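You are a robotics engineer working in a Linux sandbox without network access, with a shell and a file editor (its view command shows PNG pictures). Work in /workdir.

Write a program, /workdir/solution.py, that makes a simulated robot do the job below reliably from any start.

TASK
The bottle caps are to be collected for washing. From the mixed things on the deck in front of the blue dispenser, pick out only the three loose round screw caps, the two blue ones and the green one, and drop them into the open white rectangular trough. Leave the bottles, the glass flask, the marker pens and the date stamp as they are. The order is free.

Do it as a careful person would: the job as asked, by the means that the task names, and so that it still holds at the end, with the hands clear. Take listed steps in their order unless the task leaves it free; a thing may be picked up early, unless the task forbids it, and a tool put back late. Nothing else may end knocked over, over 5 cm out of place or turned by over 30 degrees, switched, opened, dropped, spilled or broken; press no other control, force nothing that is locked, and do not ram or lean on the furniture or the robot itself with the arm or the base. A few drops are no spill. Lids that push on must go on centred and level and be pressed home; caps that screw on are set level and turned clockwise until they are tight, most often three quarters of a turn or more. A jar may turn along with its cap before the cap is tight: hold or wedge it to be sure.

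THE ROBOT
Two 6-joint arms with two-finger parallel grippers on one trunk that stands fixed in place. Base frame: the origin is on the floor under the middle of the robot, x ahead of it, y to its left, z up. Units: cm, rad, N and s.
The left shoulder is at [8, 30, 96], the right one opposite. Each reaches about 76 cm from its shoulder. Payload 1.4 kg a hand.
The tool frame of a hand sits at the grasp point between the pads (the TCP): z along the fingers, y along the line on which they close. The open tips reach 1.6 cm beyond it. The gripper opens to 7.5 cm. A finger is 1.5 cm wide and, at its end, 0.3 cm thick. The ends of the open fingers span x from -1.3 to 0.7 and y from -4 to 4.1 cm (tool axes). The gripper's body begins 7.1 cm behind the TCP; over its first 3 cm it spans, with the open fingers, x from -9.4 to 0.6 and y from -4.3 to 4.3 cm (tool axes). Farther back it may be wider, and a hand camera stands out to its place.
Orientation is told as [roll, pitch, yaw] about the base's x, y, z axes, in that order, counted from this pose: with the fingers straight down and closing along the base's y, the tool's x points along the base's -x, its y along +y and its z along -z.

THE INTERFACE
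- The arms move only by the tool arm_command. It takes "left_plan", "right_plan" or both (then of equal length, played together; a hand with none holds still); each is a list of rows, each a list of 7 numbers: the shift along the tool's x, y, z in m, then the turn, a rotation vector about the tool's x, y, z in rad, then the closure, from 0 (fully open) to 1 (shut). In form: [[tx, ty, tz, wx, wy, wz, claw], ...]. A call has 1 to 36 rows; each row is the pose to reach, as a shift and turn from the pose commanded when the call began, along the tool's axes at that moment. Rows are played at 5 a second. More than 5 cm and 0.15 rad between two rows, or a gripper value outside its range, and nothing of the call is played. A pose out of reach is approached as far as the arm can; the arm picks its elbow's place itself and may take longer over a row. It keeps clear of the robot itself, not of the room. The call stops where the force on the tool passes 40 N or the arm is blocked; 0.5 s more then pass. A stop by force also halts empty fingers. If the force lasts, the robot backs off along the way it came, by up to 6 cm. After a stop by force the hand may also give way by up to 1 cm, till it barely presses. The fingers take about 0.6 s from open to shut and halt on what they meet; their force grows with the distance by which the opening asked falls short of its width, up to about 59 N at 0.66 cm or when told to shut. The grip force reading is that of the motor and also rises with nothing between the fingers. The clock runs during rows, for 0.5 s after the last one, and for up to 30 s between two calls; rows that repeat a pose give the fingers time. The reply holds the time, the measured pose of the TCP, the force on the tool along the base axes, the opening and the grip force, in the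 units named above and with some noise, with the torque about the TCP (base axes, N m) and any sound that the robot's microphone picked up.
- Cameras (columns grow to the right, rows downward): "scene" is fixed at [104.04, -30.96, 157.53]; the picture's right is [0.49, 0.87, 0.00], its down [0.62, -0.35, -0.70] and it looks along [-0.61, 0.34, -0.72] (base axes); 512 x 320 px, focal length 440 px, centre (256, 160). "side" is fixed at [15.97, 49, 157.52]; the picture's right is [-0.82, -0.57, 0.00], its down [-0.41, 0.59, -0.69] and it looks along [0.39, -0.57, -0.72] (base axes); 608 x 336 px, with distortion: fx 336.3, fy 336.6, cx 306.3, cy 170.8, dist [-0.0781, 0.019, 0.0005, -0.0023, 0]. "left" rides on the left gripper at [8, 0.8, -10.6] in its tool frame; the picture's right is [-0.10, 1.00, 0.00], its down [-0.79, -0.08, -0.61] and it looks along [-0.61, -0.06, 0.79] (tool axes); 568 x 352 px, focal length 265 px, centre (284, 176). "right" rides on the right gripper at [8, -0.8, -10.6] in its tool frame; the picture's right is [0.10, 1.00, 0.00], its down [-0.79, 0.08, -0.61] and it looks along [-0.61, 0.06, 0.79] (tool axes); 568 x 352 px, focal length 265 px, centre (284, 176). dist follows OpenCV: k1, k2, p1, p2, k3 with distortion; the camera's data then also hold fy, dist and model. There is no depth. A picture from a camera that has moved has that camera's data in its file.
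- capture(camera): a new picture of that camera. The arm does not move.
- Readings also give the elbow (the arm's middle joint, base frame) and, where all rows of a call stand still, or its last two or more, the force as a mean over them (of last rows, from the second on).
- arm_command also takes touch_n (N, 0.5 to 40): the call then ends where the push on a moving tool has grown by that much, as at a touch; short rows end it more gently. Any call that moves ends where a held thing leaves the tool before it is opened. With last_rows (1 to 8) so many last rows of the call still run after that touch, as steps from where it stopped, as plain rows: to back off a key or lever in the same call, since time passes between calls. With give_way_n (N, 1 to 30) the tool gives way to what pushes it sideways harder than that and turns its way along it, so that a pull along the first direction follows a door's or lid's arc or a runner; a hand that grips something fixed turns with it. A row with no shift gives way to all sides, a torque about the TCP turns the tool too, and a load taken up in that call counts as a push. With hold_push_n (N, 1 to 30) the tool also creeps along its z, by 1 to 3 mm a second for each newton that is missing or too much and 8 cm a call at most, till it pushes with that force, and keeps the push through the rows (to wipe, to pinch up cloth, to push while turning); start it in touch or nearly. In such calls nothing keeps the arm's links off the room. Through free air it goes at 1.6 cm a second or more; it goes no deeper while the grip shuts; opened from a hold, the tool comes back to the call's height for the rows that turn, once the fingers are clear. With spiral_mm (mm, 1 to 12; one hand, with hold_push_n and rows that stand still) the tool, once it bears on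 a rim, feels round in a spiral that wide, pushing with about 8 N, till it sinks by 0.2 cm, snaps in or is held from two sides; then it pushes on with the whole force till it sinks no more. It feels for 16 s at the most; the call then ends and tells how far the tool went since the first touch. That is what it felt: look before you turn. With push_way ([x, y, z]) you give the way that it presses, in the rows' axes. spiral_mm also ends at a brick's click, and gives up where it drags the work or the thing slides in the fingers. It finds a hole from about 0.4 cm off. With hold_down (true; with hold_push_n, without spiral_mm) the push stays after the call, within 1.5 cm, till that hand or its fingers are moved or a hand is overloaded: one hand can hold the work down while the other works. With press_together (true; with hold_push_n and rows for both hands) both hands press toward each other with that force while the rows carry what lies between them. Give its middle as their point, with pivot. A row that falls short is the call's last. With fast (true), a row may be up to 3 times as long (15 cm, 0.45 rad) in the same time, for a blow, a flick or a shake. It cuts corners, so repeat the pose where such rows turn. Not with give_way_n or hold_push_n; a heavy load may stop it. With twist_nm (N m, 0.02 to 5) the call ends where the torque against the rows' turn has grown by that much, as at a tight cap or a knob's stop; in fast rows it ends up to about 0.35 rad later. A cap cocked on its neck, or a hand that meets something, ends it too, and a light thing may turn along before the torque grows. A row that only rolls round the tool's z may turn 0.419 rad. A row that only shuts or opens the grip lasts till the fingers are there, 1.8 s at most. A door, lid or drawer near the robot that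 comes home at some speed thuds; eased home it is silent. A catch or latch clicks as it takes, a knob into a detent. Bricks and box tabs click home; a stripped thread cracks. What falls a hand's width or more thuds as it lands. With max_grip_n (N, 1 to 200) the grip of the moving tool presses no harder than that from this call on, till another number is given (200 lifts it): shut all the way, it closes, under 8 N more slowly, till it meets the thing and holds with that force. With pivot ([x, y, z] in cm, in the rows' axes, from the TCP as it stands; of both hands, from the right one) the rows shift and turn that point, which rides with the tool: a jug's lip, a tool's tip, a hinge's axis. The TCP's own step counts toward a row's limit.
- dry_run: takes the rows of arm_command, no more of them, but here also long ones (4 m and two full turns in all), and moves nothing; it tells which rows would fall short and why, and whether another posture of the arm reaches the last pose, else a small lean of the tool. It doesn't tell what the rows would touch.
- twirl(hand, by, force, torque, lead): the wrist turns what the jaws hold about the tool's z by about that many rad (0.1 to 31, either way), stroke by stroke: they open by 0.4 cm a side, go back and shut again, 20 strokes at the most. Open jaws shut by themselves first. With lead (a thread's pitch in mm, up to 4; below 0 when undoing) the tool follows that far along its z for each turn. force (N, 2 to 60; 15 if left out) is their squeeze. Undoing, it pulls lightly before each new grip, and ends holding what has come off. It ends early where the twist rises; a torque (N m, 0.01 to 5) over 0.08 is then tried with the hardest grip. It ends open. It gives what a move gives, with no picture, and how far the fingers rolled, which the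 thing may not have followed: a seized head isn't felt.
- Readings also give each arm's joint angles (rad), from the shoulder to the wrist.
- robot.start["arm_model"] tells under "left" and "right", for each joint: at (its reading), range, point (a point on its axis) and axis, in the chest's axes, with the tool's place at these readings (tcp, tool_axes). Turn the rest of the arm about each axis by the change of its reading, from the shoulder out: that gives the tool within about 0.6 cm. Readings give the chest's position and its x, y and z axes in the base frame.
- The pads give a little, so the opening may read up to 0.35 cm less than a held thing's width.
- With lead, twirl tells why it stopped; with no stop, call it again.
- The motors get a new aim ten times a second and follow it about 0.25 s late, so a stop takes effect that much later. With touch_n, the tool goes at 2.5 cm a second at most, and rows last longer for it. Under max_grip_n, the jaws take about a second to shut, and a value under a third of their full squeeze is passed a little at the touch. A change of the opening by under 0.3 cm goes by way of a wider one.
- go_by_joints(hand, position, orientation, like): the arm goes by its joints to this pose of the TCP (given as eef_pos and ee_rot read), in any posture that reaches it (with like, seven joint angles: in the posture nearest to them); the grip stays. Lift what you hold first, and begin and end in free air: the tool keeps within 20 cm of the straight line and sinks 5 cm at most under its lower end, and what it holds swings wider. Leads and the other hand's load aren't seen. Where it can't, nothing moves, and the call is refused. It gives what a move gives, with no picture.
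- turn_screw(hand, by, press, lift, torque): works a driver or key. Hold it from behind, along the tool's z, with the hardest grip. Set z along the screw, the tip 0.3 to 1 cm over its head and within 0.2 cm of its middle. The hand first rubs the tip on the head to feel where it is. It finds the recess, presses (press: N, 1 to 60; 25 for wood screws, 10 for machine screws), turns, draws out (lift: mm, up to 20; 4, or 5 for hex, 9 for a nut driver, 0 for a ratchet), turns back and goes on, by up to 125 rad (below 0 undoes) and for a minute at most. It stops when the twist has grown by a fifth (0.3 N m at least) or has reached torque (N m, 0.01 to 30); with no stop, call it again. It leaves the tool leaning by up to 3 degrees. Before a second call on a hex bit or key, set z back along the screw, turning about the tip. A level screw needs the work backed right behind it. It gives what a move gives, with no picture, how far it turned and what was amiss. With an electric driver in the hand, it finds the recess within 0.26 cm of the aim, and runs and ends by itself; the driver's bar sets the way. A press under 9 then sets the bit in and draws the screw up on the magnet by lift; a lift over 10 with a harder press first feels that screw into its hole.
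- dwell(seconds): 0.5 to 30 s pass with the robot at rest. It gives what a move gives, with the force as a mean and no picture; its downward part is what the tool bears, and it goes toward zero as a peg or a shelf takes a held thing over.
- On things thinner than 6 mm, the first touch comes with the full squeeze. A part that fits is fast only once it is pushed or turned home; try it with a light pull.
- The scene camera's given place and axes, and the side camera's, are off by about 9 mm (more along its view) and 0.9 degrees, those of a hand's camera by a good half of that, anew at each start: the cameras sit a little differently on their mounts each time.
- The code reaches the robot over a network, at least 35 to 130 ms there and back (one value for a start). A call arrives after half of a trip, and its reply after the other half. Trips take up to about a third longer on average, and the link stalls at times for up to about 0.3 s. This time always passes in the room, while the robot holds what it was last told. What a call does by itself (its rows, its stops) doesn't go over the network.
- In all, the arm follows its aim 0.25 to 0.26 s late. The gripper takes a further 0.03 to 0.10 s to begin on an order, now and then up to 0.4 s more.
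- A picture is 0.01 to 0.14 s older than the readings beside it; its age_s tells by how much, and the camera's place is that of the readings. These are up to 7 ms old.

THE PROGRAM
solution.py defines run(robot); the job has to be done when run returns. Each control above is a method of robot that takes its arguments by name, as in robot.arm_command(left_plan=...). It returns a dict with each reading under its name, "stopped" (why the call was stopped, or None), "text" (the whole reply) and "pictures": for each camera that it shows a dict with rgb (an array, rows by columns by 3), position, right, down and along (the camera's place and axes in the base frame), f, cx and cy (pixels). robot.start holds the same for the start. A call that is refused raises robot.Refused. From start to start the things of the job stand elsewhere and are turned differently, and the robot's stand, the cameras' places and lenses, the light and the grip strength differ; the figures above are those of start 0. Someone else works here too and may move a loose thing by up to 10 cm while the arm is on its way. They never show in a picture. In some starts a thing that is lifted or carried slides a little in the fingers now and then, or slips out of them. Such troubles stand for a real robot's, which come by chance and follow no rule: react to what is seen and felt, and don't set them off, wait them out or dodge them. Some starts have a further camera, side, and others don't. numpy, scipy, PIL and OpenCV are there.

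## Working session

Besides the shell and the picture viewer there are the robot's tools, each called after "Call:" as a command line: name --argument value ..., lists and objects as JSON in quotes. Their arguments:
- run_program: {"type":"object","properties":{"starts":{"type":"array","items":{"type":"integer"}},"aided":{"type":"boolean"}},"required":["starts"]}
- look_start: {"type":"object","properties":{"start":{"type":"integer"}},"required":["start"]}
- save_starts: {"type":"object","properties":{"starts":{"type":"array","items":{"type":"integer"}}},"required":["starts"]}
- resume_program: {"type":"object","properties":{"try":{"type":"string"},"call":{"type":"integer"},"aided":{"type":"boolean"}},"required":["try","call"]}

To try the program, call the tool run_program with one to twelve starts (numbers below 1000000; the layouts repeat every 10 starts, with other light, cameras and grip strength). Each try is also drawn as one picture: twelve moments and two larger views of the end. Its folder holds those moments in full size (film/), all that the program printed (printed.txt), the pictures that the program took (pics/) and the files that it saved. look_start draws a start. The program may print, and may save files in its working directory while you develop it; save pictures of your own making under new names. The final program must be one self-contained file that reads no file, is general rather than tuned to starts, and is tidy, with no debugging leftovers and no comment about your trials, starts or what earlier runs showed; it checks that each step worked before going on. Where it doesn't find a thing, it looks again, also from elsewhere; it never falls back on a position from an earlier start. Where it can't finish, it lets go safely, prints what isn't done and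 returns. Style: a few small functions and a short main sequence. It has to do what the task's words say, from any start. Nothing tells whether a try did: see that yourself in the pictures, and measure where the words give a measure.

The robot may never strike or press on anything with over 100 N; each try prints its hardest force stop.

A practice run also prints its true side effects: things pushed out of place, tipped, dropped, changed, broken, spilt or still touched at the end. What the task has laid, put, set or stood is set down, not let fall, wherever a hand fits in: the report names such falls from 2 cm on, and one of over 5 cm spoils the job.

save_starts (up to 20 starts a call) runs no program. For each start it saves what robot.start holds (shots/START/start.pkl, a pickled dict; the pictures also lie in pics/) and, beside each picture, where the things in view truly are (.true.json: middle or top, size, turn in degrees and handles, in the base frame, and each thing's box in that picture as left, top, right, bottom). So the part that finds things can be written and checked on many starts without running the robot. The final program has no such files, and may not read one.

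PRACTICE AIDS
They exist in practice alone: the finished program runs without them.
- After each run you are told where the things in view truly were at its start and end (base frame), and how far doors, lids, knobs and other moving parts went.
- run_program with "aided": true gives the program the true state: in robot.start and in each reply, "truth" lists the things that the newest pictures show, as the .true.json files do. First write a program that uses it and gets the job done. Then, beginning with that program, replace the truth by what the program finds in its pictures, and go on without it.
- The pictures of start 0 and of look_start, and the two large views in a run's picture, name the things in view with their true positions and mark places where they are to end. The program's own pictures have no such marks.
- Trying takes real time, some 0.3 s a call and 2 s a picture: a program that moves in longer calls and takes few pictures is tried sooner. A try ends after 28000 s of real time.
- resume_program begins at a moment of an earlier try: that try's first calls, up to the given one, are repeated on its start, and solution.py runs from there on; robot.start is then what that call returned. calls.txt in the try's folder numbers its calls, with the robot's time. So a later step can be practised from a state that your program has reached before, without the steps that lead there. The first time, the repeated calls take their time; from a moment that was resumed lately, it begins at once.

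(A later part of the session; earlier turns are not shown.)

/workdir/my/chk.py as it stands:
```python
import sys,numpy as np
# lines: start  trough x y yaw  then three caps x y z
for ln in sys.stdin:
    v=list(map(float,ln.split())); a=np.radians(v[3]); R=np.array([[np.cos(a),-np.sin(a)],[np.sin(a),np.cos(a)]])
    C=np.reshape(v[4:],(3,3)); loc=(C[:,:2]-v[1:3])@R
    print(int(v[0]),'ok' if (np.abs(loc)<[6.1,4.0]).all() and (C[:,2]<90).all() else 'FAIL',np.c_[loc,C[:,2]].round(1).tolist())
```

```bash
cd /workdir; md5sum solution.py my/solution_033.py; python3 my/chk.py <<'E'
610 66.7 -4.6 -101 67.3 -1.2 87.4 64.6 -7.9 87.4 68.5 -5.4 88.3
621 69.2 -6.5 -162 66.9 -7.2 87.4 72.9 -6.7 87.4 69.7 -4.1 88.4
632 69.3 -4.3 108 68.8 -2.0 87.4 69.2 -7.8 87.4 72.0 -4.8 88.3
643 73.2 0.6 -156 70.1 -0.1 87.4 73.9 2.9 87.4 75.9 -1.5 88.3
654 71.8 -11.1 81 70.7 -8.1 87.4 71.4 -14.0 87.4 74.9 -10.2 88.3
665 68.8 3.0 0 71.4 2.0 87.4 66.9 3.8 87.4 65.9 0.1 88.2
676 73.2 -4.1 -119 71.4 -6.1 87.4 73.8 -0.9 87.4 75.2 -5.0 88.3
687 74.0 -6.8 -150 73.0 -6.5 87.4 70.6 -9.8 88.7 79.1 -6.3 88.3
698 68.3 -4.3 -75 67.8 -2.0 87.4 67.8 -7.1 87.4 70.9 -4.8 88.3
709 65.9 -12.7 36 64.2 -15.1 87.4 67.2 -11.8 87.4 70.7 -11.5 88.3
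81234 71.8 -11.1 81 70.5 -14.0 87.4 71.2 -7.7 87.4 74.8 -10.4 88.3
520006 73.2 -4.1 -119 71.5 -6.2 87.4 76.6 -1.5 88.5 72.4 -2.6 88.2
E
python3 - <<'E'
import glob
from PIL import Image, ImageDraw
fs=sorted(glob.glob('/workdir/runs/034_start709/pics/*_scene.png'))[:6]
W=Image.new('RGB',(1536,640))
for i,f in enumerate(fs):
    im=Image.open(f).convert('RGB').resize((512,320)); ImageDraw.Draw(im).text((4,4),f.split('/')[-1],fill='yellow'); W.paste(im,(i%3*512,i//3*320))
W.save('/tmp/m709.png')
E
```

```text
09617d65de32b9e3a30b52d8e8183e8d  solution.py
09617d65de32b9e3a30b52d8e8183e8d  my/solution_033.py
610 ok [[-3.5, -0.1, 87.4], [3.6, -1.4, 87.4], [0.4, 1.9, 88.3]]
621 ok [[2.4, -0.0, 87.4], [-3.5, 1.3, 87.4], [-1.2, -2.1, 88.4]]
632 ok [[2.3, -0.2, 87.4], [-3.3, 1.2, 87.4], [-1.3, -2.4, 88.3]]
643 ok [[3.1, -0.6, 87.4], [-1.6, -1.8, 87.4], [-1.6, 3.0, 88.3]]
654 ok [[2.8, 1.6, 87.4], [-2.9, -0.1, 87.4], [1.4, -2.9, 88.3]]
665 ok [[2.6, -1.0, 87.4], [-1.9, 0.8, 87.4], [-2.9, -2.9, 88.2]]
676 ok [[2.6, -0.6, 87.4], [-3.1, -1.0, 87.4], [-0.2, 2.2, 88.3]]
687 ok [[0.7, -0.8, 87.4], [4.4, 0.9, 88.7], [-4.7, 2.1, 88.3]]
698 ok [[-2.4, 0.1, 87.4], [2.6, -1.2, 87.4], [1.2, 2.4, 88.3]]
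709 ok [[-2.8, -0.9, 87.4], [1.6, -0.0, 87.4], [4.6, -1.9, 88.3]]
81234 ok [[-3.1, 0.8, 87.4], [3.3, 1.1, 87.4], [1.2, -2.9, 88.3]]
520006 ok [[2.7, -0.5, 87.4], [-3.9, 1.7, 88.5], [-0.9, -1.4, 88.2]]
```

View /tmp/m709.png

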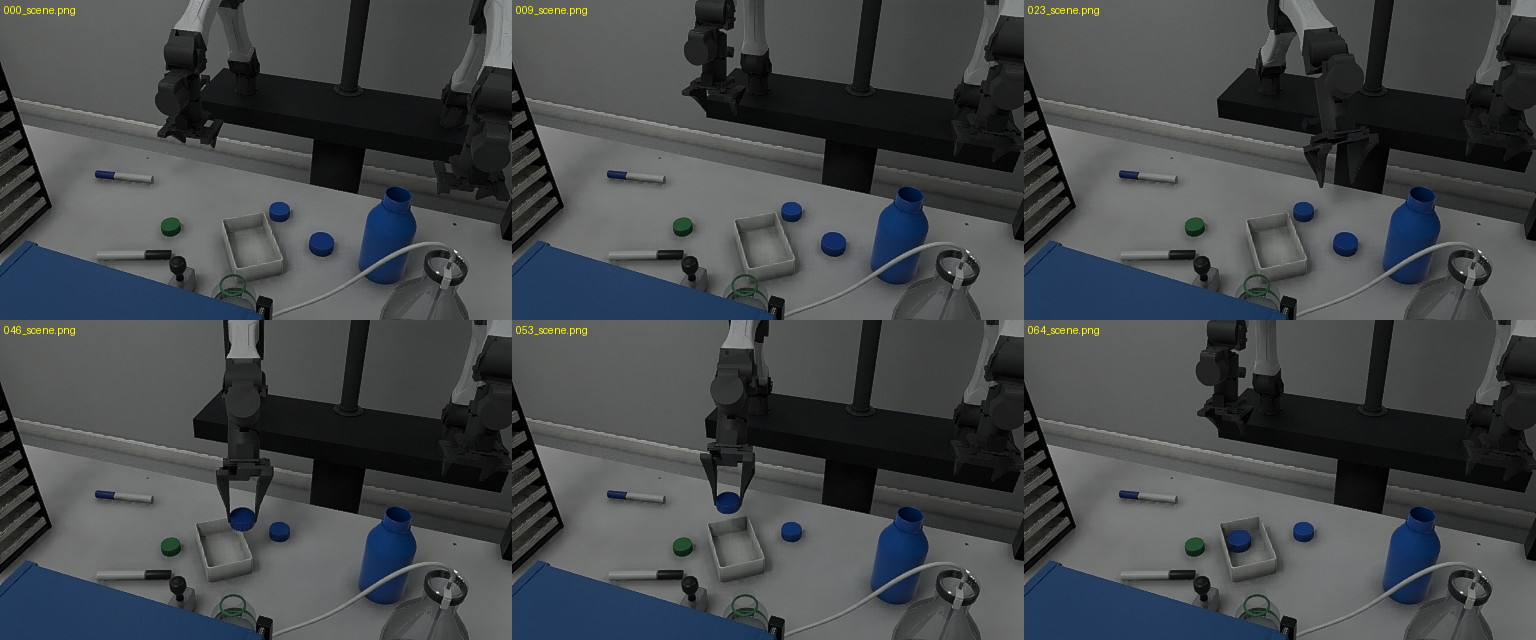

